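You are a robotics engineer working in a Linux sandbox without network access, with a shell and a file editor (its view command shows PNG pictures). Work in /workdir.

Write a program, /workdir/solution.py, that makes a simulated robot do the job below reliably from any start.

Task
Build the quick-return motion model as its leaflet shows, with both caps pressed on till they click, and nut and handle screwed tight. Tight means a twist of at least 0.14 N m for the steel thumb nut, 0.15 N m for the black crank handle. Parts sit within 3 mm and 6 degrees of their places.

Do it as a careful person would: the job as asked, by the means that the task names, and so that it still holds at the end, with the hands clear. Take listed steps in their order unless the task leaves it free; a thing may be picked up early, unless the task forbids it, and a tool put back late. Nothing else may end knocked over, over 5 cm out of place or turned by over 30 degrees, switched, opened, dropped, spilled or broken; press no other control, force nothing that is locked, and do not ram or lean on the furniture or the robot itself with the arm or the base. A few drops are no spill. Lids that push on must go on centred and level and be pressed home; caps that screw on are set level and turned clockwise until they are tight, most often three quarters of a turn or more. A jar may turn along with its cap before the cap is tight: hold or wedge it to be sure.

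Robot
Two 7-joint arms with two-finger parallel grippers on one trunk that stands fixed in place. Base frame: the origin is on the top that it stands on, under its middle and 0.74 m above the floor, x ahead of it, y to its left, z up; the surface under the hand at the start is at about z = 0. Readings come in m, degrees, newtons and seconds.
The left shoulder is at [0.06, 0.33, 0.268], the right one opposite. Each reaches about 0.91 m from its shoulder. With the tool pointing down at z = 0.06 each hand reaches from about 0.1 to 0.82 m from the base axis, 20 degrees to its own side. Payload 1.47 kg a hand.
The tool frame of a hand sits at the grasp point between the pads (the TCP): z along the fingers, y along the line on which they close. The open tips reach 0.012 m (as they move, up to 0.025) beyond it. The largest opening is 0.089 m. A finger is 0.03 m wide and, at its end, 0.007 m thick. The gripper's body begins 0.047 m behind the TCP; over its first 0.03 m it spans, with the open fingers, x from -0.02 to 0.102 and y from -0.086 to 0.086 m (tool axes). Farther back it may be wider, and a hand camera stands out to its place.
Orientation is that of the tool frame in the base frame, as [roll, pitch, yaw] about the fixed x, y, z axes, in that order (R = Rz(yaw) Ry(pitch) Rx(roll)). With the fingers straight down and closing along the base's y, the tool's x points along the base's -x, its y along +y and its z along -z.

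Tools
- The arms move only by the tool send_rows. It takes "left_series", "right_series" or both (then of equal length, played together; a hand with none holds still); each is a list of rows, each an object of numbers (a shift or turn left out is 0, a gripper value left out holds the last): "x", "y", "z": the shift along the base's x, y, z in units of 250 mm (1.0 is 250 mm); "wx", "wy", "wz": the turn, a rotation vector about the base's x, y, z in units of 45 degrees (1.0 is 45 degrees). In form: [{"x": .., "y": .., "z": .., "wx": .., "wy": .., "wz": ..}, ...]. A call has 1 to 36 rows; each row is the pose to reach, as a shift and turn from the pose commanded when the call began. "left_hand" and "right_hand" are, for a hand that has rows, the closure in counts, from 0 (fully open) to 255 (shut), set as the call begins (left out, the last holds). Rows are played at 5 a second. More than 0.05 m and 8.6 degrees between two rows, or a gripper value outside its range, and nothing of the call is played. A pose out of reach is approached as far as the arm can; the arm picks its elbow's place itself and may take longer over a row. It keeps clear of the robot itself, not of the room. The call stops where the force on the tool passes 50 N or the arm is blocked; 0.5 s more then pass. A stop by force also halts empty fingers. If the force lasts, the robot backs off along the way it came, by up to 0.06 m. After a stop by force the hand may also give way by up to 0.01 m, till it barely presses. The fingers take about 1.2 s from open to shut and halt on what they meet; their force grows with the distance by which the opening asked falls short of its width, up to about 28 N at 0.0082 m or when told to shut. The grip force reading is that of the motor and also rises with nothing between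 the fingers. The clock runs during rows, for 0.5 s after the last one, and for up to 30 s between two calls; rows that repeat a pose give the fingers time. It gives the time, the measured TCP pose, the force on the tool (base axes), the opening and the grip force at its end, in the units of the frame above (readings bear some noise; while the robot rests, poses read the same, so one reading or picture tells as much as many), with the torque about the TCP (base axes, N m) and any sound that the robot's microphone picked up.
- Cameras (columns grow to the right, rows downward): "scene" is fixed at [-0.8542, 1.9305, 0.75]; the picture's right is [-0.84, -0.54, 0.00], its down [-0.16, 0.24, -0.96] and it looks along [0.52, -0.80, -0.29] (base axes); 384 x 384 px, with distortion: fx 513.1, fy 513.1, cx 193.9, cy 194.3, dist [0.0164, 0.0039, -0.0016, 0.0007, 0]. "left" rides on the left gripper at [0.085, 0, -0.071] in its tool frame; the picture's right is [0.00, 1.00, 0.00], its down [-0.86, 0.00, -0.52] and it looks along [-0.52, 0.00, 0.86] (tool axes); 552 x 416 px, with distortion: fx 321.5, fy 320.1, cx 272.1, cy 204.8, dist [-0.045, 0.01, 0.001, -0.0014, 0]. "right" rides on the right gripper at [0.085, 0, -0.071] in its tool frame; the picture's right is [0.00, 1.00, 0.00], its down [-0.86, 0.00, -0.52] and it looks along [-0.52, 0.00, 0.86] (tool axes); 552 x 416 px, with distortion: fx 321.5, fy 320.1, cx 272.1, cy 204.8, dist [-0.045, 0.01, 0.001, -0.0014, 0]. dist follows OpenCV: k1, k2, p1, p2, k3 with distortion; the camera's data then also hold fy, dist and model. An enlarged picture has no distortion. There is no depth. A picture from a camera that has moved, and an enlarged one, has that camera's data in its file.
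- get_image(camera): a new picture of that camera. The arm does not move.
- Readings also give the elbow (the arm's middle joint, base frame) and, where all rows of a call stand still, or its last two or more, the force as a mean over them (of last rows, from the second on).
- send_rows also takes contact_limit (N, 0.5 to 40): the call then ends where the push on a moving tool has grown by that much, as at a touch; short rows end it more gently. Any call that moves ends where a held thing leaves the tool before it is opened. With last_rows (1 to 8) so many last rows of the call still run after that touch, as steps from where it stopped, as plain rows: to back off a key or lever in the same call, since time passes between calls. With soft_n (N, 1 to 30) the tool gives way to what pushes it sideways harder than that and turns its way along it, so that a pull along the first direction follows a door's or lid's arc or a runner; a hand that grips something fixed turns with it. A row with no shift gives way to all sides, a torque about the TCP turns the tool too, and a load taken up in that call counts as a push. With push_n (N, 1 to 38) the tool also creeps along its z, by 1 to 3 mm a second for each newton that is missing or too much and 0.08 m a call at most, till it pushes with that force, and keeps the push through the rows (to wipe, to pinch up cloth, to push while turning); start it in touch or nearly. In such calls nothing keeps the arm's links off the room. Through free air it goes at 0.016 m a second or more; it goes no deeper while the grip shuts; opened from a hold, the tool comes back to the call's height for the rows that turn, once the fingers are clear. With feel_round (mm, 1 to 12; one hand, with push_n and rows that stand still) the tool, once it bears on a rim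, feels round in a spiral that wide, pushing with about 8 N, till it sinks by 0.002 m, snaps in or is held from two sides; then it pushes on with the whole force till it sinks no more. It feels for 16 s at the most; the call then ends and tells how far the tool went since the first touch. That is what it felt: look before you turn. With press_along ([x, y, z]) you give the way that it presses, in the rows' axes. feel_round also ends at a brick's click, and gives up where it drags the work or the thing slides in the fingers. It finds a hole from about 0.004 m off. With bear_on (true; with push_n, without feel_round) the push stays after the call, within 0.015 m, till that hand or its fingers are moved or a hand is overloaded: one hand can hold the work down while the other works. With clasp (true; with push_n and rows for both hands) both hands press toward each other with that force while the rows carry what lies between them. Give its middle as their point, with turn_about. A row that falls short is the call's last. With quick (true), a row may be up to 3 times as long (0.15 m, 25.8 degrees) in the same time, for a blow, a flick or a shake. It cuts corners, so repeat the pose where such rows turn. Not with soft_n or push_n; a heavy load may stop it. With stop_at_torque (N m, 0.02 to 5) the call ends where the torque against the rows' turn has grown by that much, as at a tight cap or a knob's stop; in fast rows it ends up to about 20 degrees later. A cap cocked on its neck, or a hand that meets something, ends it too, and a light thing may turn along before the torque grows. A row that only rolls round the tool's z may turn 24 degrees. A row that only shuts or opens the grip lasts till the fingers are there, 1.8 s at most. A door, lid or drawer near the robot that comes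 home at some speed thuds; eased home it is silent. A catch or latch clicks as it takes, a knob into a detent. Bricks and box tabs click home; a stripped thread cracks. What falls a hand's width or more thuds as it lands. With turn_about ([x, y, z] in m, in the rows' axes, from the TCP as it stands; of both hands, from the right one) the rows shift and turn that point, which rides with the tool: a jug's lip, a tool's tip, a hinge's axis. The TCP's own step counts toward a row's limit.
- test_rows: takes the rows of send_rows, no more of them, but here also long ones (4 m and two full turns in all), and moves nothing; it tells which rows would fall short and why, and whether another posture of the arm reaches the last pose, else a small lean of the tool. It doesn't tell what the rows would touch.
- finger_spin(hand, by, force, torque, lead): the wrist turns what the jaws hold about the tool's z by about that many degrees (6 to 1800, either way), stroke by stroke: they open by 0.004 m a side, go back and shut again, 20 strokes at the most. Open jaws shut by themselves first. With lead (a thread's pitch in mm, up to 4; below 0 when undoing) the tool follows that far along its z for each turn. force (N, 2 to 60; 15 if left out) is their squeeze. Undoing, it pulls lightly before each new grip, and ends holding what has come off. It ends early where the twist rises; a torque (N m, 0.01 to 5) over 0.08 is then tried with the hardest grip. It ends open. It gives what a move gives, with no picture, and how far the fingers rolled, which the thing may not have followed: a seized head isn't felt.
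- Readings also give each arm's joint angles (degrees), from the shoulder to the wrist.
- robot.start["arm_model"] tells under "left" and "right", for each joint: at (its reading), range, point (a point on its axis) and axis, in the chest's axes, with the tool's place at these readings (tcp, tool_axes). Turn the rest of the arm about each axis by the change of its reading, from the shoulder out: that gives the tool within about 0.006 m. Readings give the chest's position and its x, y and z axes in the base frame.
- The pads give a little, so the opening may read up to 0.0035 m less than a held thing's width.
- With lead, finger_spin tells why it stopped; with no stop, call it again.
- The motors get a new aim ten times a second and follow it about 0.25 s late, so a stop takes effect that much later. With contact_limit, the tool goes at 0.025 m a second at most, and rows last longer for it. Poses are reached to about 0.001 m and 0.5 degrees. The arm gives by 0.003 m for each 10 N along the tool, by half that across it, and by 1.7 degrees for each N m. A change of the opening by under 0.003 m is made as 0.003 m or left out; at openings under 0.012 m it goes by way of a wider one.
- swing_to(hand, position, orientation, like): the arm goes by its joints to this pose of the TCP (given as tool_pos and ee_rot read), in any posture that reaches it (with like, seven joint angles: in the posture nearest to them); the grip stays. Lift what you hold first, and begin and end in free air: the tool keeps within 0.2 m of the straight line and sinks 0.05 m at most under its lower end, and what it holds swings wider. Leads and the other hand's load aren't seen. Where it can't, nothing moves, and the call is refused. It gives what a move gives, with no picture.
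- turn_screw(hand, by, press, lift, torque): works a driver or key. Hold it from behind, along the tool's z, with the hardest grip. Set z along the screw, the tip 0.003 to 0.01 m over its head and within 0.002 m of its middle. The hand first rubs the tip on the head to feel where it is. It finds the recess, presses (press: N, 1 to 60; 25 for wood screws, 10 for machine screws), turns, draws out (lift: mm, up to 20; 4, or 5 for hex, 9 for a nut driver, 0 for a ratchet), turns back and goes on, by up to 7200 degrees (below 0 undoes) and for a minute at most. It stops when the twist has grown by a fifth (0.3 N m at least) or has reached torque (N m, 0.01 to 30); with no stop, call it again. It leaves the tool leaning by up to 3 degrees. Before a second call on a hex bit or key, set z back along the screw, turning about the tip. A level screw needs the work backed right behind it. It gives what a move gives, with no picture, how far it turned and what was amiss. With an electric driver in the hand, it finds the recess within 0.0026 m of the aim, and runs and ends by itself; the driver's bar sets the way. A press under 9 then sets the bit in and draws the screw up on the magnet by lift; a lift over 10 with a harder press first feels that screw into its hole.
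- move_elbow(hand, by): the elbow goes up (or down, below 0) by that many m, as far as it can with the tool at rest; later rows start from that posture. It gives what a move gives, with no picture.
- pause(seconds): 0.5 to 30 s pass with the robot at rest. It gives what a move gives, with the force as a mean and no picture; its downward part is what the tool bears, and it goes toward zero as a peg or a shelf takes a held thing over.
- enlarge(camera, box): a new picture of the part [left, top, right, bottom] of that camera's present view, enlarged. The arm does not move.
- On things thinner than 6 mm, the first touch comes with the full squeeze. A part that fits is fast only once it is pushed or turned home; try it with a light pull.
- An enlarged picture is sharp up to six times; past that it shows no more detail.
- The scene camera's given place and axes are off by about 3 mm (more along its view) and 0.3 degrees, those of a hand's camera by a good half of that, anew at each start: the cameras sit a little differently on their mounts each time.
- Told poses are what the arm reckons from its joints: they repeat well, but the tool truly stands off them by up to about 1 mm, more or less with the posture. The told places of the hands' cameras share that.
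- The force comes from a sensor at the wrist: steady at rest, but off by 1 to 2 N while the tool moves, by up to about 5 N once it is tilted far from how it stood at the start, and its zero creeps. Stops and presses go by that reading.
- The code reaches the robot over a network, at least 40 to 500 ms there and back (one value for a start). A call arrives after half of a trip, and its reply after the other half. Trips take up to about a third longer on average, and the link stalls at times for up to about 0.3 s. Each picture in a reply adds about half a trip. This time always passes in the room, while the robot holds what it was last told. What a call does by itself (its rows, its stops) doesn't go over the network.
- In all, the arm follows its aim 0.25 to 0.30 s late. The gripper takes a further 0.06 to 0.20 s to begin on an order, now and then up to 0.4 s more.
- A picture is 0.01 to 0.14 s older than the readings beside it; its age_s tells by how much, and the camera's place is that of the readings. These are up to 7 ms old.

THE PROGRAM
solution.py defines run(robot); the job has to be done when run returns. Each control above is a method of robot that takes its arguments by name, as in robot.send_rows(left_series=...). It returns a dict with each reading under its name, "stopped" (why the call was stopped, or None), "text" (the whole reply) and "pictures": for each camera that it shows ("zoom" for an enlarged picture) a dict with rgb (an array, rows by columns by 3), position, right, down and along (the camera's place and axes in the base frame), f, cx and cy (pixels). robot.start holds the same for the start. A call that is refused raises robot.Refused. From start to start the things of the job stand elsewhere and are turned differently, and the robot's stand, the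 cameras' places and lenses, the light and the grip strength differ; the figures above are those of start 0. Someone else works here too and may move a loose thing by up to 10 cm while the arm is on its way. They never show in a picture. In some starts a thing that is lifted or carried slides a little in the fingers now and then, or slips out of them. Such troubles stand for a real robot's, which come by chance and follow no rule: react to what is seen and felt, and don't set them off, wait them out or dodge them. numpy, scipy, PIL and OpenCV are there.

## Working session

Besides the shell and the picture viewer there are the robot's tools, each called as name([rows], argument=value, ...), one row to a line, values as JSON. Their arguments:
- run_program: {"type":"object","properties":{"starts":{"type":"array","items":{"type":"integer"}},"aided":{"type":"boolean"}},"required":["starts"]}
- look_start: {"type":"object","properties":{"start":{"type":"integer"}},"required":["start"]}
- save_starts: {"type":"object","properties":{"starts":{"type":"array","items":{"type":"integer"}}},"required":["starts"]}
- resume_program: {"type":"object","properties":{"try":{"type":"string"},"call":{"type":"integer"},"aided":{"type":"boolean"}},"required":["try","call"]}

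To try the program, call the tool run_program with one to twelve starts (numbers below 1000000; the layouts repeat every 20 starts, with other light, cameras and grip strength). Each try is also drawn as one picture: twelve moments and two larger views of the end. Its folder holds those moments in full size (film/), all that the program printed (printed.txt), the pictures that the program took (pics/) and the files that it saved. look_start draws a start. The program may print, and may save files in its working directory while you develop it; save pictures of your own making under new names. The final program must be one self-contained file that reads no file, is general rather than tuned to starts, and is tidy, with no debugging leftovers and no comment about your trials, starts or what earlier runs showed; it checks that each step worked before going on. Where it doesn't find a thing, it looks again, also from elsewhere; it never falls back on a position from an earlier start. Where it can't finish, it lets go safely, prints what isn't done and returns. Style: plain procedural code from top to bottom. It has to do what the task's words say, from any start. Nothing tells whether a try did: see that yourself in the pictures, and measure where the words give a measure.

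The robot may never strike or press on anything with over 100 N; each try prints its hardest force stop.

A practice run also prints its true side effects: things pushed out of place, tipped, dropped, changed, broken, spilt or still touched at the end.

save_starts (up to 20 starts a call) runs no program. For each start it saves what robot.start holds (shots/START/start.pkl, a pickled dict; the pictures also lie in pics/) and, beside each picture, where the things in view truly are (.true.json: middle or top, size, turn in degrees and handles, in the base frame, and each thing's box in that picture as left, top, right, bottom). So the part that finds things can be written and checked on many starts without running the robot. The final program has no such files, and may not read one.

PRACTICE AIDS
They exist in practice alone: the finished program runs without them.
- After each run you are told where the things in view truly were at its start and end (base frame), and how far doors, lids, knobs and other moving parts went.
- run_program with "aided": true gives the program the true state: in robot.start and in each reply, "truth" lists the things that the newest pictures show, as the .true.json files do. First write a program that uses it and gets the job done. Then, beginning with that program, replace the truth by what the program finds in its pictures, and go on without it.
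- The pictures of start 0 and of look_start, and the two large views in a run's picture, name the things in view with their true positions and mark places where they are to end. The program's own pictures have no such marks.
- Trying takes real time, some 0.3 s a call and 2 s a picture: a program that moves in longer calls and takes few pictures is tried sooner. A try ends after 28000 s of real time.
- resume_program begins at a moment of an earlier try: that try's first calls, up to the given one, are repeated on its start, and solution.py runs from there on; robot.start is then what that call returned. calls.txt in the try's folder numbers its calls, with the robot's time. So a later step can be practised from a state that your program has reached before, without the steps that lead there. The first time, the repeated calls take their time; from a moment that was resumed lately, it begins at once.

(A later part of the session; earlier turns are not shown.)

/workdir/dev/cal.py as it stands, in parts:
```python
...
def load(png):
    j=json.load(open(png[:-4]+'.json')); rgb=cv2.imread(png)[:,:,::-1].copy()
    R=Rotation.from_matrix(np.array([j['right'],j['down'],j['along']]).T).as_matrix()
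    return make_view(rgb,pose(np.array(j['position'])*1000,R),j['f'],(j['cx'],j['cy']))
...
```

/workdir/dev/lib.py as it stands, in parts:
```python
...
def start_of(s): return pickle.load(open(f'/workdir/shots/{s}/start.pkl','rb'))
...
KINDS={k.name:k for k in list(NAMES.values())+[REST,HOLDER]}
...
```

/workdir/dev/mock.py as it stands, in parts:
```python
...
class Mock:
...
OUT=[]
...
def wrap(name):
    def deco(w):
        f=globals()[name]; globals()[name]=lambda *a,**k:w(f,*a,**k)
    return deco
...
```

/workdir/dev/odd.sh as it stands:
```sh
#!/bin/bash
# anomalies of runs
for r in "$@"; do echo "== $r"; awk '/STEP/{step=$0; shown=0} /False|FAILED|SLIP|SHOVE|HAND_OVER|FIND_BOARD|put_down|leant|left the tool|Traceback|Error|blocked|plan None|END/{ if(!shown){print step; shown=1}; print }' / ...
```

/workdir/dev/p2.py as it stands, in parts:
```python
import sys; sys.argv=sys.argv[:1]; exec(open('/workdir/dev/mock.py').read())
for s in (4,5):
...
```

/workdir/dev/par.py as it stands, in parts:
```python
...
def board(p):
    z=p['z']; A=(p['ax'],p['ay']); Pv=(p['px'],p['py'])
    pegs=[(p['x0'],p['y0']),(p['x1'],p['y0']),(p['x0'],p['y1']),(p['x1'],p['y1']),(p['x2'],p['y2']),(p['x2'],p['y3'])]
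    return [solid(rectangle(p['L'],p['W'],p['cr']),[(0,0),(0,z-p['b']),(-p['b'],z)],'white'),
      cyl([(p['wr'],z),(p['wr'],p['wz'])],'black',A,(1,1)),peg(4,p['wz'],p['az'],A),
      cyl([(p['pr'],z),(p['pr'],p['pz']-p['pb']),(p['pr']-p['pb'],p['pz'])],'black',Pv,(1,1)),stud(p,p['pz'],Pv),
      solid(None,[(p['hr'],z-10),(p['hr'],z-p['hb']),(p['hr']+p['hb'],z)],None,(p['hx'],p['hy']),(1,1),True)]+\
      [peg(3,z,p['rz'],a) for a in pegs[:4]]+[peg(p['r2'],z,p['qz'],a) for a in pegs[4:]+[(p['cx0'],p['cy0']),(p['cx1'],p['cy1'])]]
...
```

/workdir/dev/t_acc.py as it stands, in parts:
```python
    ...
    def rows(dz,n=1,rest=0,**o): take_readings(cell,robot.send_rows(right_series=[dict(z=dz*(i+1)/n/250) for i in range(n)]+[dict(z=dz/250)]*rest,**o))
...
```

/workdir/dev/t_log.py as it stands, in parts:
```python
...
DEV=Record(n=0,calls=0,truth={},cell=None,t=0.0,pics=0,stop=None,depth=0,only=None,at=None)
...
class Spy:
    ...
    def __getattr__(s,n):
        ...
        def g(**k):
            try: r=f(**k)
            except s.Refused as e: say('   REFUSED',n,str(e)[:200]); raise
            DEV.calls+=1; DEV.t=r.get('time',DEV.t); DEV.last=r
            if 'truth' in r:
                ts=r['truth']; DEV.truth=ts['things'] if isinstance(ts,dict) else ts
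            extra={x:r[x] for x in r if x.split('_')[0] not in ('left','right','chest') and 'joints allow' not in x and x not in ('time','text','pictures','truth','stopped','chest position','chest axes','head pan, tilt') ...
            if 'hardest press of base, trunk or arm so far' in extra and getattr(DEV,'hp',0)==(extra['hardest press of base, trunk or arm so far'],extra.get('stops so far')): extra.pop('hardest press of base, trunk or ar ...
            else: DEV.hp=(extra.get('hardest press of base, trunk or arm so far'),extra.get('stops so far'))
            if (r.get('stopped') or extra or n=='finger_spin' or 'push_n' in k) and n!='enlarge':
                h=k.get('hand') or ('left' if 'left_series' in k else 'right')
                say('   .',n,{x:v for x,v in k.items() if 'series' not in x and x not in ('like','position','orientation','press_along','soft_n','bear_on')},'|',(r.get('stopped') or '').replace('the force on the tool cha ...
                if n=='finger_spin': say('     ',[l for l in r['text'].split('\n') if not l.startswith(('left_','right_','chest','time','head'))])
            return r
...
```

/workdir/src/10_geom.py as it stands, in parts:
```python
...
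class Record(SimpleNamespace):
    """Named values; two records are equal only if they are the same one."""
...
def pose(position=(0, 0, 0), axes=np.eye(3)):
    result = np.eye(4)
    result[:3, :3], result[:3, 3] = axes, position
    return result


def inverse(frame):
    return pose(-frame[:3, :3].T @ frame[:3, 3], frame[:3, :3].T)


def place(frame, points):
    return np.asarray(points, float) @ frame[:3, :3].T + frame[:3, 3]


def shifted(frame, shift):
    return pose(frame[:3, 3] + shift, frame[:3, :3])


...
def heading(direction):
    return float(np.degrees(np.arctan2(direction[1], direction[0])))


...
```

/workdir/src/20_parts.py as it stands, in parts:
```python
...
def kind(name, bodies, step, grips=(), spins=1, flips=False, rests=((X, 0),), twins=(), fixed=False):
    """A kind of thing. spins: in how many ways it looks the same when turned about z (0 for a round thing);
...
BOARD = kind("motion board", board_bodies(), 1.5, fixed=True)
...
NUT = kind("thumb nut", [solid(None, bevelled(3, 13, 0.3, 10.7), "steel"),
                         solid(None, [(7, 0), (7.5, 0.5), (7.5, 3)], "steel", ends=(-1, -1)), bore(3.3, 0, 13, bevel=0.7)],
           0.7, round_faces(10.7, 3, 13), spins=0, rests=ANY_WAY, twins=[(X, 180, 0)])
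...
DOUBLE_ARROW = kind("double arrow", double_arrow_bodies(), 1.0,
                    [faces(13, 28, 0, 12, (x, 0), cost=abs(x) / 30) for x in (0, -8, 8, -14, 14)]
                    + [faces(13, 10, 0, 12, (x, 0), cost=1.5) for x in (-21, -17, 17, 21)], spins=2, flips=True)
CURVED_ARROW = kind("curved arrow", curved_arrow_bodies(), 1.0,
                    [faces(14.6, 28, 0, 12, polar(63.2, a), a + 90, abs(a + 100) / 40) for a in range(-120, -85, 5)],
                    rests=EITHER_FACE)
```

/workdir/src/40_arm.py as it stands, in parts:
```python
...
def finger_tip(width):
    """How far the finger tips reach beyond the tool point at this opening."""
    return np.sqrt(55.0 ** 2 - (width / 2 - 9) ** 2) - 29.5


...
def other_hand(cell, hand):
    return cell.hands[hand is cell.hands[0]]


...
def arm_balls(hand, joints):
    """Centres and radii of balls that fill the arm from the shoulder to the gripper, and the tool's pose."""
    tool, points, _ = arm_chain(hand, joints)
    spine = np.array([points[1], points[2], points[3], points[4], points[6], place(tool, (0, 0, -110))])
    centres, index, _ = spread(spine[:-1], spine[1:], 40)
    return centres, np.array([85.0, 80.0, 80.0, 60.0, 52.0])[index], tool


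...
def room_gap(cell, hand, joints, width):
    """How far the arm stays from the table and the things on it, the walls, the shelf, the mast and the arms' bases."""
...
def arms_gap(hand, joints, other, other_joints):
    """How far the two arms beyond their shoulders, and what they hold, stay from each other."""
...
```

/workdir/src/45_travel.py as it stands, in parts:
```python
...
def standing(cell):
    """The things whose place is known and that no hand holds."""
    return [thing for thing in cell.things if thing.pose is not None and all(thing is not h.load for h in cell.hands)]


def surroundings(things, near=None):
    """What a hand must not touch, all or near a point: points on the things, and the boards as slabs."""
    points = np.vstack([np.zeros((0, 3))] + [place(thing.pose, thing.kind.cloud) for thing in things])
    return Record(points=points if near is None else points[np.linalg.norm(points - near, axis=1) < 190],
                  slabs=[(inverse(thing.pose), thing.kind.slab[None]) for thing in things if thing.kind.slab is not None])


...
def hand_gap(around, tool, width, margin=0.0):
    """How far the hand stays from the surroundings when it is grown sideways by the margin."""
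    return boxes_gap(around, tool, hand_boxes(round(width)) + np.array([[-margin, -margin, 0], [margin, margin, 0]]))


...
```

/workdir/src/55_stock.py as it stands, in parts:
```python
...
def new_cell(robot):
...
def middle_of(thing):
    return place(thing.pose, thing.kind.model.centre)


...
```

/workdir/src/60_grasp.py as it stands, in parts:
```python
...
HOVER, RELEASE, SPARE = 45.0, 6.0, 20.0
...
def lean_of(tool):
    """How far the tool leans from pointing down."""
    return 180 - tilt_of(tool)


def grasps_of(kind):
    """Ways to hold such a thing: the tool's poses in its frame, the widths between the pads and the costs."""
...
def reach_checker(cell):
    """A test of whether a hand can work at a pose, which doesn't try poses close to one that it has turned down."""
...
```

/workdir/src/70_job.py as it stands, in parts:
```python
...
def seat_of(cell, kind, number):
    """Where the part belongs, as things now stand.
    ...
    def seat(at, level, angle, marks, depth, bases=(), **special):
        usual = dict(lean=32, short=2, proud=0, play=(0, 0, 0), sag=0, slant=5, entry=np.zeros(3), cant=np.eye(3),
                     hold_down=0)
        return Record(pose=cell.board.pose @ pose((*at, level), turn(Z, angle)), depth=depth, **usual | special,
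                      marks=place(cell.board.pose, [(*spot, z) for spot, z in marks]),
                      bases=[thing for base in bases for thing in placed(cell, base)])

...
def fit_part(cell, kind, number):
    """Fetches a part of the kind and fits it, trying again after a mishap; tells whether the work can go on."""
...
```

View /workdir/runs/036_start63/film.png

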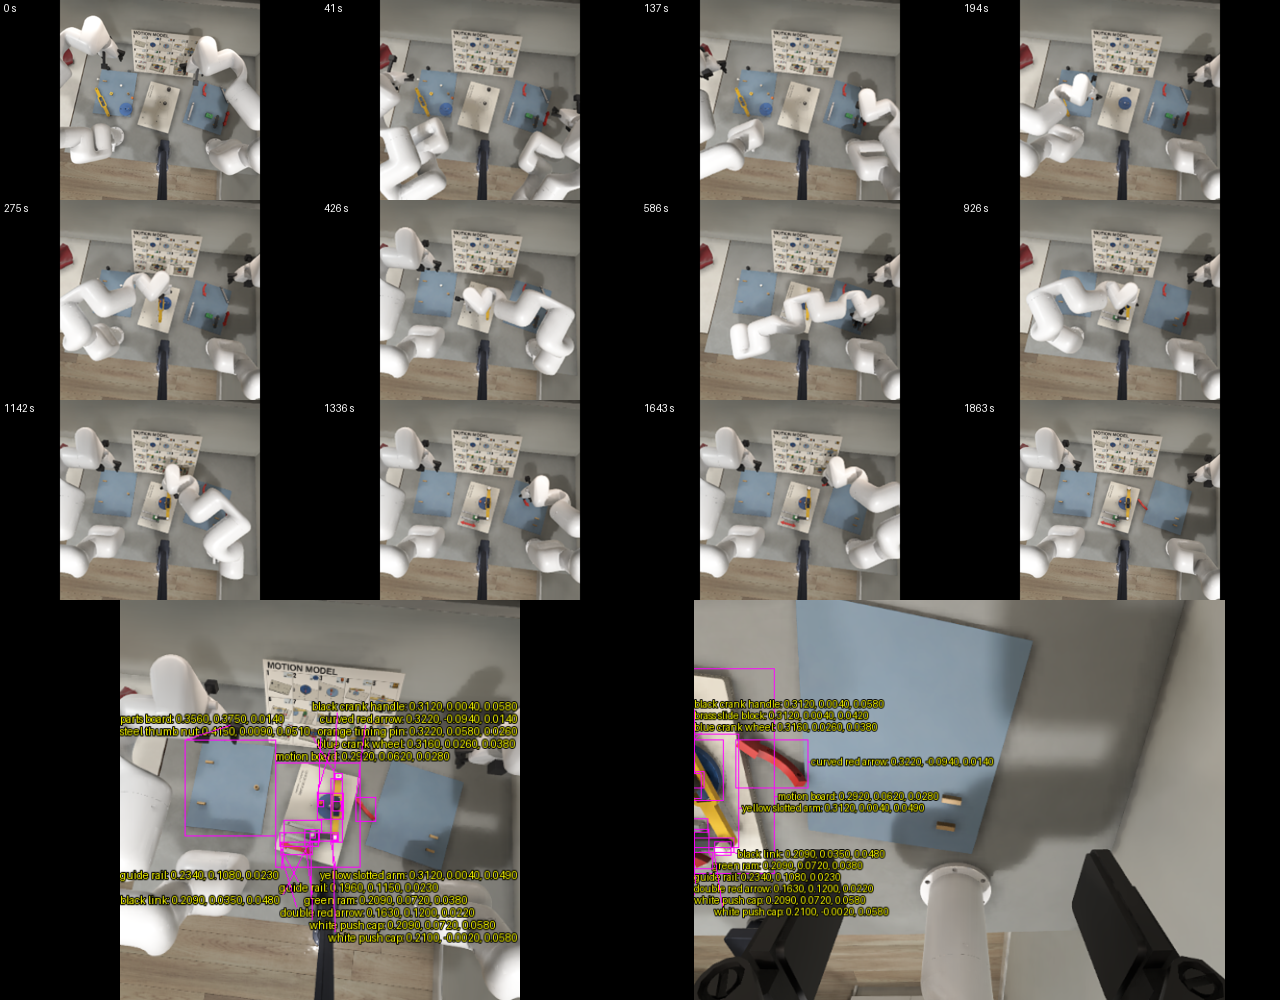

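```bash
cd /workdir && python3 - <<'EOF'
s=open('dev/t_log.py').read()
a=s.index("            if 'hardest press of base"); b=s.index("            if (r.get('stopped') or extra")
s=s[:a]+"""            hp=(extra.get('hardest press of base, trunk or arm so far'),extra.get('stops so far'))
            if getattr(DEV,'hp',(None,None))==hp: extra.pop('hardest press of base, trunk or arm so far',0); extra.pop('stops so far',0)
            DEV.hp=hp
"""+s[b:]
open('dev/t_log.py','w').write(s)
EOF
n=$(grep -n "stops so far" runs/036_start63/log.txt | head -1 | cut -d: -f1); sed -n "$((n-14)),$((n+3))p" runs/036_start63/log.txt | sed "s/ cpu [0-9.]*$//; s/  */ /g" | cut -c1-330; for s in 42 48 51 52 53; do N=22 W=150 dev/odd.sh 036_start$s; done
```

```text
 522 861 . send_rows {'contact_limit': 5} | row 18 (left hand): TOUCH {} at [312.9 3.2 78.8] F [-0.2, 0.1, 0.5] M [-0.01, -0.04, 0.01] w 25.6 rot [179.9, -0.2, -54.3] 
 522 861 advance left 4.7 F [-0.2 0.1 0.5] off [0.41, -0.57]
 522 861 slide_on True short 0 height 2.7 goal z 76.1 err [-1.6 0.9 -3.3] tilt 0/2
 523 926 . finger_spin {'hand': 'left', 'by': 1800, 'force': 25, 'torque': 0.22, 'lead': 1.0} | {'fingers rolled': '1050.0', 'strokes': '7'} at [312.7 3.9 77.3] F [-0.1, 0.2, -0.3] M [-0.05, -0.03, 0.0] w 38.8 rot [-179.9, -0.3, 155.7] 
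 523 926 ['fingers rolled: 1050.0', 'strokes: 7']
 524 950 . finger_spin {'hand': 'left', 'by': 1800, 'force': 25, 'torque': 0.22, 'lead': 1.0} | the twist at the wrist rose to the torque asked for {'fingers rolled': '30.0', 'strokes': '2'} at [312.1 4.3 76.7] F [-0.2, 0.4, -0.2] M [-0.05, -0.04, 0.01] w 38.8 rot [-179.9, 0.6, -6.7] 
 524 950 ['fingers rolled: 30.0', 'strokes: 2', 'stopped: the twist at the wrist rose to the torque asked for']
 524 950 screw_on True sank 2.1
 531 958 true_pose e0.68 d [-1.9 0.7 -0.9] [0.2 0.2 0.1] err [-1.5 0.6 -1.2] tilt 0/0 arm [1]
 531 958 seated True e0.23 d [-1.6 0.4 -0. ] truth vs seat err [ 0.4 -0.1 -0.3] tilt 0/0
 531 958 STEP thumb nut 0
 535 965 inspect thumb nut True [523.2 306.9 9.8] s0.51 err [-0.8 -0.1 -0.2] tilt 41/41
 535 965 plan None
 540 980 advance left -0.1 F [-0.1 0.3 -0.1] off [0.12, -0.17]
 541 983 . send_rows {'contact_limit': 12} | row 11 (left hand): the force on the tool passed its limit at 74 N (the readings are from after the stop) {'stops so far': '1, the hardest at 74 N'} at [525.4 307.3 37.4] F [-0.2, 0.0, 1.0] M [-0.02, -0.02, 0.01] w 6.0 rot [179.8, 0.4, 110.3] 
 542 985 . send_rows {} | {'stops so far': '1, the hardest at 74 N'} at [524.2 307.7 60.1] F [0.0, 0.3, -0.2] M [-0.05, -0.02, 0.0] w 0.0 rot [179.9, 0.4, 110.3] 
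 543 987 . send_rows {'left_hand': 0} | {'stops so far': '1, the hardest at 74 N'} at [524.3 307.8 105.7] F [-0.2, 0.3, -0.1] M [-0.04, -0.04, -0.01] w 88.8 rot [-180.0, 0.4, 110.3] 
 543 987 SHOVE True
== 036_start42
 110 182 STEP slotted arm 0
 121 197 grip False w 88.8/35.0
 129 205 inspect slotted arm False [363.2 408.4 18.9] s0.00 err [-28.8 90.4 -1.1] tilt 0/0
 207 320 STEP guide rail 0
 230 354 . swing_to {'hand': 'right'} | stopped (right hand): the held thing left the tool {} at [151.8 17.2 74.9] F [-0.1, -0.2, -0.3] M [0.03, -0.01
 231 355 . send_rows {} | row 1 (right hand): the held thing left the tool {} at [152. 17.2 74.9] F [0.0, -0.1, -0.3] M [0.01, 0.0, -0.01] w 0.0 rot [
 232 357 CLEAR_AFTER_SLIP None
 248 379 plan None
 255 399 SHOVE True
 289 454 HAND_OVER True
 486 772 STEP push cap 1
 508 818 put_down True [ 315.2 -223.5 59.8] lean 65
 576 1013 STEP thumb nut 0
 590 1042 grip False w 88.4/21.4
 606 1076 grip False w 88.8/21.4
 622 1108 grip False w 88.4/21.4
 634 1134 adjust False res [-0.8, 0.17, 5.13] 0.12
 636 1137 grip False w 88.8/21.4
 652 1170 grip False w 88.4/21.4
 668 1201 grip False w 88.8/21.4
   (x4)
 728 1324 TRAVEL FAILED right [225.7 355.9 89.4] -> [225.8 356.1 79.6] lean 0 yaw 74
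== 036_start48
 127 165 STEP slotted arm 0
 169 213 seated False e0.37 d [ 1.1 -2.1 -1.6] truth vs seat err [-1.4 3.9 0.1] tilt 0/8
 214 265 STEP slide block 0
 235 301 put_down True [399.5 247. 86.1] lean 25
 265 343 STEP guide rail 0
 273 353 TRAVEL FAILED right [ 271.2 -232.9 215.6] -> [ 268.1 -253.7 80.7] lean 0 yaw -1
 273 353 grip False w 88.7/12.0
 280 361 TRAVEL FAILED right [ 271.2 -233.3 215.3] -> [ 268.2 -253.8 80.7] lean 0 yaw 179
 280 361 grip False w 88.7/12.0
 440 570 STEP push cap 0
 461 605 put_down True [369.7 244.6 90.2] lean 0
 512 691 STEP push cap 1
 536 753 put_down True [414.6 289.9 59.3] lean 65
 551 779 TRAVEL FAILED left [366.9 246. 140.3] -> [358.2 233.3 79.3] lean 65 yaw 45
 558 796 put_down True [363.7 251. 92. ] lean 0
 579 838 put_down True [ 303.8 -253. 60.3] lean 65
 581 844 TRAVEL FAILED right [ 399.1 -448.4 389.8] -> [ 306.5 -268.1 130.1] lean 21 yaw -21
 681 1226 STEP double arrow 0
 706 1268 put_down True [ 310. -324.9 88.2] lean 0
 730 1311 put_down True [ 310.3 -324.8 88.5] lean 0
 755 1359 put_down True [350.4 284.8 87.9] lean 0
 779 1406 put_down True [349.4 284.8 90.6] lean 0
== 036_start51
 168 253 STEP slide block 0
 183 287 TRAVEL FAILED left [490.1 252.1 143.7] -> [357.8 241.9 80.5] lean 65 yaw 46
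 190 302 put_down True [361. 251.7 95.2] lean 0
 205 332 TRAVEL FAILED left [384.7 259. 140.8] -> [358.2 266. 79.5] lean 60 yaw -44
 212 347 put_down True [350.6 272.8 90.1] lean 15
 233 393 put_down True [ 434.3 -162. 72.9] lean 35
 303 516 STEP guide rail 1
 314 540 grip False w 88.5/12.0
 321 551 inspect guide rail False [ 229.7 -327.3 15.1] s0.02 err [15.7 82.7 0.1] tilt 0/0
 367 625 STEP ram 0
 392 679 put_down True [374.2 265.4 81.9] lean 45
 421 728 STEP link 0
 469 810 TRAVEL FAILED right [ 319.3 -166. 127.1] -> [ 304.9 -238.8 107.3] lean 15 yaw 8
 664 1380 STEP curved arrow 0
 696 1438 END real 2062 cpu 187 rss 495
== 036_start52
 37 33 TRAVEL FAILED left [343.4 556.9 315.8] -> [ 253.5 -273. 315.8] lean 31 yaw 0
 361 510 STEP push cap 0
 383 552 put_down True [ 370.5 -113.4 88.2] lean 0
 566 1089 STEP curved arrow 0
 602 1146 END real 1888 cpu 169 rss 432
== 036_start53
 83 118 inspect thumb nut False [303.9 133.5 20.6] s0.04 err [-221.1 -171.5 11.6] tilt 90/19
   (x9)
 550 790 STEP crank handle 0
 562 808 . send_rows {} | row 9 (left hand): the held thing left the tool {} at [409.8 273.8 59.3] F [-0.3, 0.0, -0.8] M [0.0, -0.03, -0.02] w 0.0 rot
 564 811 CLEAR_AFTER_SLIP None
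 664 1180 STEP curved arrow 0
 698 1226 END real 1885 cpu 244 rss 432
```

```bash
cd /workdir && head -c 1500 dev/lib.py; echo; cat dev/p1.py | head -30; ls runs/036_start63/c*.pkl | tr '\n' ' '
```

```text
import glob,pickle,json,sys,time
for f in sorted(glob.glob('/workdir/src/*.py')): exec(compile(open(f).read(),f,'exec'))
def start_of(s): return pickle.load(open(f'/workdir/shots/{s}/start.pkl','rb'))
def truth_of(s):
    seen={}
    for c in ['scene','left','right']:
        for t in json.load(open(f'/workdir/shots/{s%20}/pics/000_{c}.true.json'))['things']: seen[(t['name'],tuple(t['centre']))]=t
    return list(seen.values())
np.set_printoptions(precision=2,suppress=True,linewidth=200)
def draw(view,items,k=1,others=(),im=None):
    if im is None: im=cv2.resize(np.clip(view.rgb[:,:,::-1],0,255).astype(np.uint8),None,fx=k,fy=k,interpolation=cv2.INTER_CUBIC)
    for model,T in items:
        idx,out=edges_in_view(model,T,view,others,most=3000)
        px=(project(view,place(T,model.edge[idx]))[0]+0.5)*k-0.5
        for p,o in zip(px,out): cv2.circle(im,(int(round(p[0]*16)),int(round(p[1]*16))),12,(0,0,255) if o else (0,255,0),-1,cv2.LINE_AA,4)
    return im
def sheet(ims,cols=2,out='/workdir/v/a.png',k=1):
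    H=max(i.shape[0] for i in ims); W=max(i.shape[1] for i in ims)
    ims=[cv2.copyMakeBorder(i,0,H-i.shape[0],0,W-i.shape[1],0) for i in ims]
    while len(ims)%cols: ims=ims+[np.zeros_like(ims[0])]
    im=np.vstack([np.hstack(ims[i:i+cols]) for i in range(0,len(ims),cols)])
    cv2.imwrite(out,cv2.resize(im,None,fx=k,fy=k,interpolation=cv2.INTER_AREA))
def bundle(make,p,obs,free,reaches,K,sig=0.1,quiet=False):
    """obs: [views,T,T0]; K 6x6 prior stiffness"""
    p0=dic
exec(open('/workdir/dev/lib.py').read())
KINDS={k.name:k for k in list(NAMES.values())+[REST,HOLDER]}
def cell_of(s):
    cell=new_cell(Record(start=start_of(0))); d=pickle.load(open((glob.glob(f'/workdir/runs/01[789]_start{s}/final.pkl')+['/workdir/runs/022_start15/c0064.pkl'])[0],'rb'))
    vars(cell).update(d['cell']); cell.leaflet_reach=LEAFLET_WIDTH/2+12; cell.things=[Record(kind=KINDS[n],pose=p,placed=q) for n,p,q in d['things']]; cell.board=[t for t in cell.things if t.kind is BOARD][0]
    return cell
if __name__=='__main__':
  for s in map(int,sys.argv[1:]):
    cell=cell_of(s); out=[]
    for k,n in STEPS:
        th=[t for t in cell.things if t.kind is k and not t.placed][0]; seat=seat_of(cell,k,n); t=time.time(); p=plan_pick(cell,th,seat)
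        if p is None: out.append('%s NONE(%.0f) %.0fs'%(k.name[-5:],tilt_of(th.pose),time.time()-t))
        else:
            w=seating(p.hand,k,inverse(p.frame),p.width,seat,surroundings([o for o in cell.things if o is not th],seat.pose[:3,3]),reach_checker(cell))
            out.append('%s %s%.1f+%d p%.0f %s %.0fs'%(k.name[-5:],p.hand.name[0],p.cost,p.opening-p.width,lean_of(p.frame),'LAY(%.0f)'%tilt_of(th.pose) if w is None else 's%d'%w.short,time.time()-t))
        th.pose=seat.pose; th.placed=True
    print(s,' | '.join(out))
runs/036_start63/c0078.pkl runs/036_start63/c0112.pkl runs/036_start63/c0145.pkl runs/036_start63/c0190.pkl runs/036_start63/c0247.pkl runs/036_start63/c0286.pkl runs/036_start63/c0326.pkl runs/036_start63/c0358.pkl runs/036_start63/c0414.pkl runs/036_start63/c0465.pkl runs/036_start63/c0499.pkl runs/036_start63/c0531.pkl runs/036_start63/c0600.pkl runs/036_start63/c0636.pkl 
```

```bash
cd /workdir && cat >> dev/lib.py <<'EOF'
def cell_at(f):
    d=pickle.load(open(glob.glob('/workdir/runs/'+f)[0],'rb')); cell=new_cell(Record(start=start_of(0))); vars(cell).update(d['cell'])
    cell.things=[Record(kind=KINDS[n],pose=p,placed=q) for n,p,q in d['things']]; cell.board=[t for t in cell.things if t.kind is BOARD][0]
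    for h,v in zip(cell.hands,d['hands']): vars(h).update(v); h.shunned=[]
    return cell
EOF
cat > dev/q1.py <<'EOF'
exec(open('/workdir/dev/lib.py').read())
cell=cell_at('036_start63/c0636.pkl'); k=CURVED_ARROW; th=[t for t in cell.things if t.kind is k][0]; seat=seat_of(cell,k,0)
for t in cell.things:
    if t.placed: print(t.kind.name,place(inverse(cell.board.pose),middle_of(t)),'%.1f'%heading((inverse(cell.board.pose)@t.pose)[:3,0]),end=' | ')
others=[o for o in standing(cell) if o is not th]; around=surroundings(others,seat.pose[:3,3]); F,W,C=grasps_of(k); rows=[]
for f,w,c in zip(F,W,C):
    tool=seat.pose@f
    if lean_of(tool)<seat.lean:
        g=[hand_gap(around,shifted(tool,r*Z),w+RELEASE,0.3) for r in (0,4,6,8)]
        rows.append((g[1],c,g,lean_of(tool),heading(tool[:3,0]),place(f,(0,0,finger_tip(w))),tool,w))
rows.sort(key=lambda r:-r[0]); print(); print(len(rows),sum(r[0]>0.7 for r in rows))
for r in rows[:12]: print('c%.1f'%r[1],np.round(r[2],1),'lean %.0f yaw %.0f'%r[3:5],r[5],[reach_checker(cell)(h,r[6],r[7]+RELEASE,seat) for h in cell.hands])
EOF
python3 dev/q1.py
```

```text
crank wheel [-30.33  31.22  38.28] 89.8 | slotted arm [-30.02  53.62  48.16] 12.7 | ram [83.83  3.45 36.86] 90.0 | double arrow [136.09 -36.34  22.01] 90.1 | timing pin [-30.46  -0.82  25.51] -0.0 | slide block [-30.74  52.92  42.  ] 12.2 | guide rail [ 65.04 -36.42  23.01] 89.9 | guide rail [103.87 -36.25  23.01] 90.0 | link [77.09 39.73 48.88] 100.5 | crank handle [-28.58  53.09  57.99] 0.0 | push cap [70.01 76.13 58.5 ] -0.0 | push cap [83.83  3.47 58.5 ] -0.0 | thumb nut [-130.01   31.62   51.5 ] 0.0 | 
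3248 0
c2.2 [0.6 0.6 1.1 2.2] lean 15 yaw 141 [-31.82 -54.6    6.97] [True, True]
c2.2 [0.6 0.6 1.1 2.2] lean 15 yaw -39 [-31.82 -54.6    6.97] [True, True]
c2.6 [0.6 0.6 1.1 2.2] lean 15 yaw 141 [-36.01 -52.19   5.67] [True, True]
c2.6 [0.6 0.6 1.1 2.2] lean 15 yaw -39 [-36.01 -52.19   5.67] [True, True]
c2.1 [-1.   0.6  0.7  1.1] lean 30 yaw 141 [-32.03 -54.48   6.87] [True, True]
c2.1 [-1.   0.6  0.7  1.1] lean 30 yaw -39 [-32.03 -54.48   6.87] [True, True]
c2.9 [0.  0.6 1.1 2.2] lean 15 yaw 141 [-39.35 -50.26   4.64] [True, True]
c2.9 [0.  0.6 1.1 2.2] lean 15 yaw -39 [-39.35 -50.26   4.64] [True, True]
c1.9 [-1.   0.6  0.7  1.1] lean 30 yaw -29 [-22.09 -59.22   6.87] [True, True]
c1.9 [-1.   0.6  0.7  1.1] lean 30 yaw 151 [-22.09 -59.22   6.87] [True, True]
c2.2 [0.6 0.6 0.8 0.9] lean 0 yaw -19 [-19.84 -60.68   5.5 ] [True, True]
c2.2 [0.6 0.6 0.8 0.9] lean 0 yaw 161 [-19.84 -60.68   5.5 ] [False, True]
```

```bash
cd /workdir && f(){ awk -v a=$2 -v b=$3 '$1>=a && $1<=b' runs/$1/log.txt | sed "s/  */ /g" | grep -v "adjust True\|advance left\|load e" | cut -c1-${4:-150}; }; f 036_start48 681 850 | head -40; echo; f 036_start42 576 760 | head -60
```

```text
 681 1226 true_pose e0.58 d [-0.3 0.4 0.8] [-0.1 0.2 -0. ] err [0. 0.5 0.1] tilt 0/0 arm [0]
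 681 1226 seated True e0.18 d [0.2 0.4 0. ] truth vs seat err [ 0.3 0.1 -0.7] tilt 0/0
 681 1226 STEP double arrow 0
 687 1232 inspect double arrow True [ 362.4 -398.9 14.3] s0.78 err [0.4 0.1 0.3] tilt 0/0 cpu 0.5
 687 1232 plan right cost 0.74 open +18 pitch 0 lean 0 yaw -1 at [0. 0. 1.5] cpu 9.1
 695 1252 grip True w 12.8/13.0
 706 1268 put_down True [ 310. -324.9 88.2] lean 0
 711 1271 inspect double arrow True [ 310.9 -324.7 13.9] s0.80 err [ 0.9 0.3 -0.1] tilt 0/0 cpu 0.5
 711 1271 plan right cost 0.69 open +18 pitch 0 lean 0 yaw 1 at [0. 0. 1.5] cpu 13.4
 719 1295 grip True w 12.8/13.0
 730 1311 put_down True [ 310.3 -324.8 88.5] lean 0
 735 1314 inspect double arrow True [ 310.5 -324.8 13.8] s0.74 err [ 0.5 0.2 -0.2] tilt 0/0 cpu 0.5
 735 1314 plan right cost 1.36 open +18 pitch 0 lean 0 yaw 1 at [0. 0. 1.5] cpu 13.4
 743 1338 grip True w 13.3/13.0
 755 1359 put_down True [350.4 284.8 87.9] lean 0
 760 1367 inspect double arrow True [349.5 284.6 12.9] s0.70 err [-0.5 -0.4 -1.1] tilt 0/0 cpu 0.6
 760 1367 plan left cost 1.36 open +18 pitch 0 lean 0 yaw 65 at [0. 0. 3.5] cpu 9.1
 768 1389 grip True w 12.8/13.0
 779 1406 put_down True [349.4 284.8 90.6] lean 0
 785 1411 inspect double arrow True [349.9 284. 13.5] s0.68 err [-0.1 0. -0.5] tilt 0/0 cpu 0.6
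 785 1411 plan left cost 6.39 open +7 pitch 30 lean 30 yaw -9 at [-9. -0. 10.1] cpu 10.0
 792 1432 grip True w 12.8/13.0
 798 1439 REFUSED swing_to it found no way there; nothing moved
 799 1443 . send_rows {'contact_limit': 8} | {'left hand out of reach, approached as far as the arm can': 'row 14 (row 14: the arm would meet the othe
 799 1443 REFUSED swing_to it found no way there; nothing moved
 800 1445 REFUSED swing_to it found no way there; nothing moved
 801 1449 . send_rows {'contact_limit': 8} | {'left hand out of reach, approached as far as the arm can': 'row 17 (row 17: the arm would meet the othe
 801 1449 TRAVEL FAILED left [ 73.7 -52.3 155.9] -> [ 73.7 -52.4 76.8] lean 30 yaw -88
 803 1451 seat True board e0.63 d[-0. -0.5 0.2] cpu 0.1
 808 1459 . send_rows {'contact_limit': 5} | row 9 (left hand): TOUCH {} at [118.2 -25.6 55.6] F [-0.1, -0.3, 0.3] M [0.1, 0.01, 0.01] w 12.8 rot [179
 809 1461 . send_rows {'push_n': 10} | {} at [117.7 -25.6 47.3] F [-0.7, 3.9, 9.8] M [0.04, 0.05, 0.07] w 12.8 rot [179.9, 30.3, -87.9] 
 809 1461 slide_on True short 0 height -0.8 goal z 48.1 err [-0.3 0.3 0. ] tilt 0/0
 815 1468 REFUSED swing_to it found no way there; nothing moved
 815 1468 TRAVEL FAILED left [143.9 -46.8 308.7] -> [ 48.6 -50.9 138.6] lean 30 yaw -88
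 815 1468 REFUSED swing_to it found no way there; nothing moved
 815 1468 REFUSED swing_to it found no way there; nothing moved
 816 1470 REFUSED swing_to it found no way there; nothing moved
 816 1470 REFUSED swing_to it found no way there; nothing moved
 817 1471 REFUSED swing_to it found no way there; nothing moved
 817 1471 TRAVEL FAILED left [144.6 173.8 448.6] -> [ 75.5 -99.9 83.6] lean 30 yaw -88

 576 1013 true_pose e0.68 d [-0.8 -0.5 0.5] [ 0.3 0.1 -0.1] err [ 0.3 -0.3 -0.3] tilt 0/0 arm [1]
 576 1013 seated True e0.22 d [-0.9 -0.4 0. ] truth vs seat err [ 1.1 0.2 -0.7] tilt 0/0
 576 1013 STEP thumb nut 0
 580 1020 inspect thumb nut True [226. 355.9 13.5] s0.54 err [ 0. -0.1 -1.5] tilt 0/0 cpu 2.2
 580 1020 plan right cost 0.96 open +18 pitch 0 lean 0 yaw 75 at [0. 0. 2.] cpu 0.4
 581 1027 REFUSED swing_to it found no way there; nothing moved
 582 1030 REFUSED swing_to it found no way there; nothing moved
 585 1035 REFUSED swing_to it found no way there; nothing moved
 587 1038 . send_rows {'contact_limit': 5} | {'right hand out of reach, approached as far as the arm can': 'row 1 (row 1: the arm would meet the other
 588 1039 . send_rows {'contact_limit': 5} | {'right hand out of reach, approached as far as the arm can': 'row 3 (row 3: the arm would meet the other
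 590 1042 grip False w 88.4/21.4
 596 1053 inspect thumb nut True [226.3 355.9 15. ] s0.59 err [ 0.3 -0.1 -0. ] tilt 0/0 cpu 2.0
 596 1053 plan right cost 0.96 open +18 pitch 0 lean 0 yaw 74 at [0. 0. 2.] cpu 0.3
 597 1059 REFUSED swing_to it found no way there; nothing moved
 598 1062 REFUSED swing_to it found no way there; nothing moved
 601 1068 REFUSED swing_to it found no way there; nothing moved
 603 1070 . send_rows {'contact_limit': 5} | {'right hand out of reach, approached as far as the arm can': 'row 1 (row 1: the arm would meet the other
 604 1072 . send_rows {'contact_limit': 5} | {'right hand out of reach, approached as far as the arm can': 'row 8 (row 8: the arm would meet the other
 606 1076 grip False w 88.8/21.4
 612 1086 inspect thumb nut True [226.2 355.9 13.9] s0.60 err [ 0.2 -0.1 -1.1] tilt 0/0 cpu 1.7
 612 1086 plan right cost 0.96 open +18 pitch 0 lean 0 yaw 76 at [0. 0. 2.] cpu 0.3
 613 1092 REFUSED swing_to it found no way there; nothing moved
 614 1095 REFUSED swing_to it found no way there; nothing moved
 617 1101 REFUSED swing_to it found no way there; nothing moved
 619 1103 . send_rows {'contact_limit': 5} | {'right hand out of reach, approached as far as the arm can': 'row 1 (row 1: the arm would meet the other
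 620 1104 . send_rows {'contact_limit': 5} | {'right hand out of reach, approached as far as the arm can': 'row 3 (row 3: the arm would meet the other
 622 1108 grip False w 88.4/21.4
 628 1118 inspect thumb nut True [226. 355.9 14.3] s0.58 err [ 0. -0.1 -0.7] tilt 0/0 cpu 1.7
 628 1118 plan right cost 0.96 open +18 pitch 0 lean 0 yaw 75 at [0. 0. 2.] cpu 0.3
 629 1124 REFUSED swing_to it found no way there; nothing moved
 630 1127 REFUSED swing_to it found no way there; nothing moved
 631 1130 . send_rows {'contact_limit': 8} | {'right hand out of reach, approached as far as the arm can': 'row 9 (row 9: the arm would meet the other
 633 1132 REFUSED swing_to it found no way there; nothing moved
 634 1134 . send_rows {'contact_limit': 8} | {'right hand out of reach, approached as far as the arm can': 'row 2 (row 2: the arm would meet the other
 634 1134 adjust False res [-0.8, 0.17, 5.13] 0.12
 636 1137 grip False w 88.8/21.4
 642 1148 inspect thumb nut True [226. 356. 14.1] s0.60 err [-0. 0. -0.9] tilt 0/0 cpu 1.5
 642 1148 plan right cost 0.97 open +18 pitch 0 lean 0 yaw 73 at [0. 0. 2.] cpu 0.3
 643 1153 REFUSED swing_to it found no way there; nothing moved
 644 1156 REFUSED swing_to it found no way there; nothing moved
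 647 1162 REFUSED swing_to it found no way there; nothing moved
 649 1165 . send_rows {'contact_limit': 5} | {'right hand out of reach, approached as far as the arm can': 'row 2 (row 2: the arm would meet the other
 650 1166 . send_rows {'contact_limit': 5} | {'right hand out of reach, approached as far as the arm can': 'row 3 (row 3: the arm would meet the other
 652 1170 grip False w 88.4/21.4
 658 1180 inspect thumb nut True [226.2 356.1 14.1] s0.59 err [ 0.2 0.1 -0.9] tilt 0/0 cpu 1.5
 658 1180 plan right cost 0.96 open +18 pitch 0 lean 0 yaw 75 at [0. 0. 2.] cpu 0.3
 659 1186 REFUSED swing_to it found no way there; nothing moved
 660 1189 REFUSED swing_to it found no way there; nothing moved
 665 1196 . send_rows {'contact_limit': 5} | {'right hand out of reach, approached as far as the arm can': 'row 2 (row 2: the arm would meet the other
 666 1198 . send_rows {'contact_limit': 5} | {'right hand out of reach, approached as far as the arm can': 'row 3 (row 3: the arm would meet the other
 668 1201 grip False w 88.8/21.4
 674 1212 inspect thumb nut True [225.9 355.7 12.9] s0.59 err [-0.1 -0.3 -2.1] tilt 0/0 cpu 1.5
 674 1212 plan right cost 1.32 open +18 pitch 0 lean 0 yaw 78 at [0. 0. 3.5] cpu 0.3
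 675 1217 REFUSED swing_to it found no way there; nothing moved
 676 1221 REFUSED swing_to it found no way there; nothing moved
 679 1226 REFUSED swing_to it found no way there; nothing moved
 681 1228 . send_rows {'contact_limit': 5} | {'right hand out of reach, approached as far as the arm can': 'row 2 (row 2: the arm would meet the other
 682 1230 . send_rows {'contact_limit': 5} | {'right hand out of reach, approached as far as the arm can': 'row 6 (row 6: the arm would meet the other
 684 1234 grip False w 88.8/21.4
 690 1244 inspect thumb nut True [226.3 356.3 14.7] s0.58 err [ 0.3 0.3 -0.3] tilt 0/0 cpu 1.7
```

```bash
cd /workdir && grep -h "would meet" runs/0[23]*/log.txt | grep -o "(row [0-9]*: [^)]*)" | sed 's/row [0-9]*//' | sort | uniq -c; grep -n "would meet" runs/036_start42/log.txt | head -3 | cut -c1-520; grep -n "would meet" runs/036_start48/log.txt | head -3 | cut -c1-520; grep -c REFUSED runs/03[56]*/log.txt; sed -n 581,588p runs/036_start42/calls.txt | cut -c1-400; awk '$1>=690 && $1<=775' runs/036_start42/log.txt | grep "plan\|grip\|TRAVEL\|put_down\|slide_on" | cut -c1-130
```

```text
      5 (: the arm would meet the other arm; short by 0.003 m and 0.0 degrees)
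     15 (: the arm would meet the other arm; short by 0.004 m and 0.0 degrees)
      6 (: the arm would meet the other arm; short by 0.005 m and 0.0 degrees)
      3 (: the arm would meet the other arm; short by 0.006 m and 0.0 degrees)
      6 (: the arm would meet the other arm; short by 0.007 m and 0.0 degrees)
249: 587 1038    . send_rows {'contact_limit': 5} |  {'right hand out of reach, approached as far as the arm can': 'row 1 (row 1: the arm would meet the other arm; short by 0.004 m and 0.0 degrees)'} at [225.4 356.4  80.6] F [-0.4, -0.1, -0.7] M [0.03, -0.08, 0.02] w 39.3 rot [-179.7, -0.1, 75.3] 
250: 588 1039    . send_rows {'contact_limit': 5} |  {'right hand out of reach, approached as far as the arm can': 'row 3 (row 3: the arm would meet the other arm; short by 0.004 m and 0.0 degrees)'} at [225.4 356.4  80.6] F [-0.5, 0.1, -0.7] M [0.01, -0.09, 0.02] w 39.3 rot [-179.7, -0.1, 75.3] 
259: 603 1070    . send_rows {'contact_limit': 5} |  {'right hand out of reach, approached as far as the arm can': 'row 1 (row 1: the arm would meet the other arm; short by 0.003 m and 0.0 degrees)'} at [226.6 356.6  80.5] F [-0.6, 0.1, -0.8] M [0.02, -0.09, 0.01] w 38.9 rot [-180.0, 0.1, 74.4] 
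347: 799 1443    . send_rows {'contact_limit': 8} |  {'left hand out of reach, approached as far as the arm can': 'row 14 (row 14: the arm would meet the other arm; short by 0.004 m and 0.0 degrees)'} at [ 87.3 -36.9  96.9] F [-0.2, -0.6, -0.4] M [0.09, -0.01, -0.01] w 12.8 rot [179.7, 30.2, -87.6] 
350: 801 1449    . send_rows {'contact_limit': 8} |  {'left hand out of reach, approached as far as the arm can': 'row 17 (row 17: the arm would meet the other arm; short by 0.007 m and 0.0 degrees)'} at [ 73.7 -52.3 155.9] F [-0.2, -0.4, -0.4] M [0.07, -0.02, -0.01] w 12.8 rot [179.7, 30.0, -87.7] 
runs/035_start43/log.txt:0
runs/035_start44/log.txt:0
runs/035_start46/log.txt:0
runs/035_start47/log.txt:0
runs/035_start49/log.txt:0
runs/035_start50/log.txt:2
runs/036_start42/log.txt:83
runs/036_start48/log.txt:26
runs/036_start51/log.txt:14
runs/036_start52/log.txt:2
runs/036_start53/log.txt:0
runs/036_start63/log.txt:4
581 1026.6 s swing_to
582 1029.8 s swing_to
583 1033.1 s send_rows
584 1033.3 s enlarge
585 1035.3 s send_rows
586 1036.5 s send_rows
587 1037.5 s send_rows
588 1038.8 s send_rows
 690 1244  plan right cost 0.96 open +18 pitch 0 lean 0 yaw 75 at [0. 0. 2.] cpu 0.3
 700 1266  grip False w 88.8/21.4
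 706 1276  plan right cost 0.96 open +18 pitch 0 lean 0 yaw 77 at [0. 0. 2.] cpu 0.2
 716 1297  grip False w 88.8/21.4
 722 1307  plan right cost 0.97 open +18 pitch 0 lean 0 yaw 74 at [0. 0. 2.] cpu 0.2
 728 1324   TRAVEL FAILED right [225.7 355.9  89.4] -> [225.8 356.1  79.6] lean 0 yaw 74
 728 1324  grip False w 88.8/21.4
 733 1333  plan right cost 1.00 open +18 pitch 0 lean 0 yaw 89 at [0. 0. 2.] cpu 0.2
 741 1351  grip True w 22.1/21.4
 753 1369   slide_on True short 0 height 6.0 goal z 72.7 err [-0.1 -0.7 -5.8] tilt 0/0
 768 1544  plan right cost 1.87 open +18 pitch 0 lean 0 yaw -60 at [0.  0.  2.5] cpu 5.8
```

```bash
cd /workdir && python3 - <<'EOF'
s=open('dev/mock.py').read()
a=s.index("for s in map(int,sys.argv[1:]):")
open('dev/mocklib.py','w').write(s[:a])
EOF
cat > dev/q2.py <<'EOF'
exec(open('/workdir/dev/mocklib.py').read())
def detail(cell,h):
    o=other_hand(cell,h); a,ra,_=arm_balls(h,h.joints); b,rb,_=arm_balls(o,o.joints)
    D=np.linalg.norm(a[:,None]-b,axis=2); i,j=np.unravel_index((D-ra[:,None]-rb).argmin(),D.shape)
    print(h.name,h.joints.round(),'other',o.tool[:3,3].round(),o.joints.round(),'gap %.0f room %.0f'%(arms_gap(h,h.joints,o,o.joints),room_gap(cell,h,h.joints,h.width)),'nearest',i,len(a),j,a[i].round(),b[j].round(),'dist %.0f'%D[i,j],ra[i],rb[j], 'to shoulder %.0f'%np.linalg.norm(a-o.points[0],axis=1).min())
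@wrap('adjust')
def _(f,cell,hand,goal):
    r=f(cell,hand,goal); detail(cell,hand); return r
for f,k in (('036_start42/c0576.pkl',NUT),('036_start48/c0681.pkl',DOUBLE_ARROW)):
    cell=cell_at(f); cell.robot=Mock(cell); OUT.clear(); t=time.time(); print(fit_part(cell,k,0),' '.join(OUT),time.time()-t)
h=cell.hands[0]; print(h.points.round(),h.axes.round(2),h.zero,h.limits)
EOF
timeout 400 python3 dev/q2.py
```

```text
right [ 61.  64.  35.  49. -31.  74.  12.] other [220. 620. 320.] [-61. -29.   0. 129.  -0.  80.   0.] gap 91 room 17 nearest 16 21 1 [227. 257. 328.] [ 45. 303. 323.] dist 187 80.0 85.0 to shoulder 172
right [ 41.   8.   0. 133.  -0.  39.  -6.] other [220. 620. 320.] [-61. -29.   0. 129.  -0.  80.   0.] gap 344 room 116 nearest 13 21 6 [ 256. -160.  418.] [ -3. 215. 506.] dist 464 80.0 85.0 to shoulder 498
True r1.0 0.6919798851013184
right [-13. -14.   0. 159.   0.  36. -12.] other [388.  25. 118.] [  2.   6.  41. 131.  -7.  44. -98.] gap 266 room 138 nearest 16 21 19 [ 280. -381.  342.] [377.  33. 284.] dist 429 80.0 60.0 to shoulder 659
right [  1. -27.   0. 170.  -0.  37.  -0.] other [388.  25. 118.] [  2.   6.  41. 131.  -7.  44. -98.] gap 188 room 89 nearest 19 21 20 [ 305. -325.  246.] [386.  24. 248.] dist 358 60.0 52.0 to shoulder 661
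right [  1. -27.   0. 170.  -0.  37.  -0.] other [388.  25. 118.] [  2.   6.  41. 131.  -7.  44. -98.] gap 188 room 89 nearest 19 21 20 [ 305. -325.  246.] [386.  24. 248.] dist 358 60.0 52.0 to shoulder 661
left [-14.  -0.   0. 145.  27.  58.  32.] other [ 400. -340.  320.] [ -2. -27.   0. 128.  -0.  80.   0.] gap 539 room 120 nearest 1 21 1 [ 59. 330. 331.] [  31. -329.  324.] dist 660 85.0 85.0 to shoulder 660
left [ 49.  22.  35. 122. -14.  71.   6.] other [ 400. -340.  320.] [ -2. -27.   0. 128.  -0.  80.   0.] gap 176 room 12 nearest 18 21 0 [125. -92. 252.] [  50. -330.  287.] dist 251 60.0 85.0 to shoulder 247
True r0.8 lay 0 r1.0 lay 0 r1.7 lay 0 l5.9+11p30 62.2202091217041
[[ 60. 330. 268.]
 [ 60. 330. 268.]
 [ -8. 384. 548.]
 [ 38. 364. 563.]
 [355. 220. 518.]
 [355. 220. 518.]
 [424. 187. 421.]] [[ 0.    0.   -1.  ]
 [ 0.62  0.78  0.  ]
 [ 0.23 -0.18 -0.96]
 [ 0.41  0.91 -0.08]
 [-0.85  0.41  0.34]
 [ 0.43  0.9  -0.  ]
 [ 0.    0.    1.  ]] [  38.48  -17.23  -15.14  126.7    -4.64   70.1  -154.27] [[-175.  175.]
 [-116.  118.]
 [-175.  175.]
 [  -3.  181.]
 [-175.  175.]
 [ -95.  178.]
 [-175.  175.]]
```

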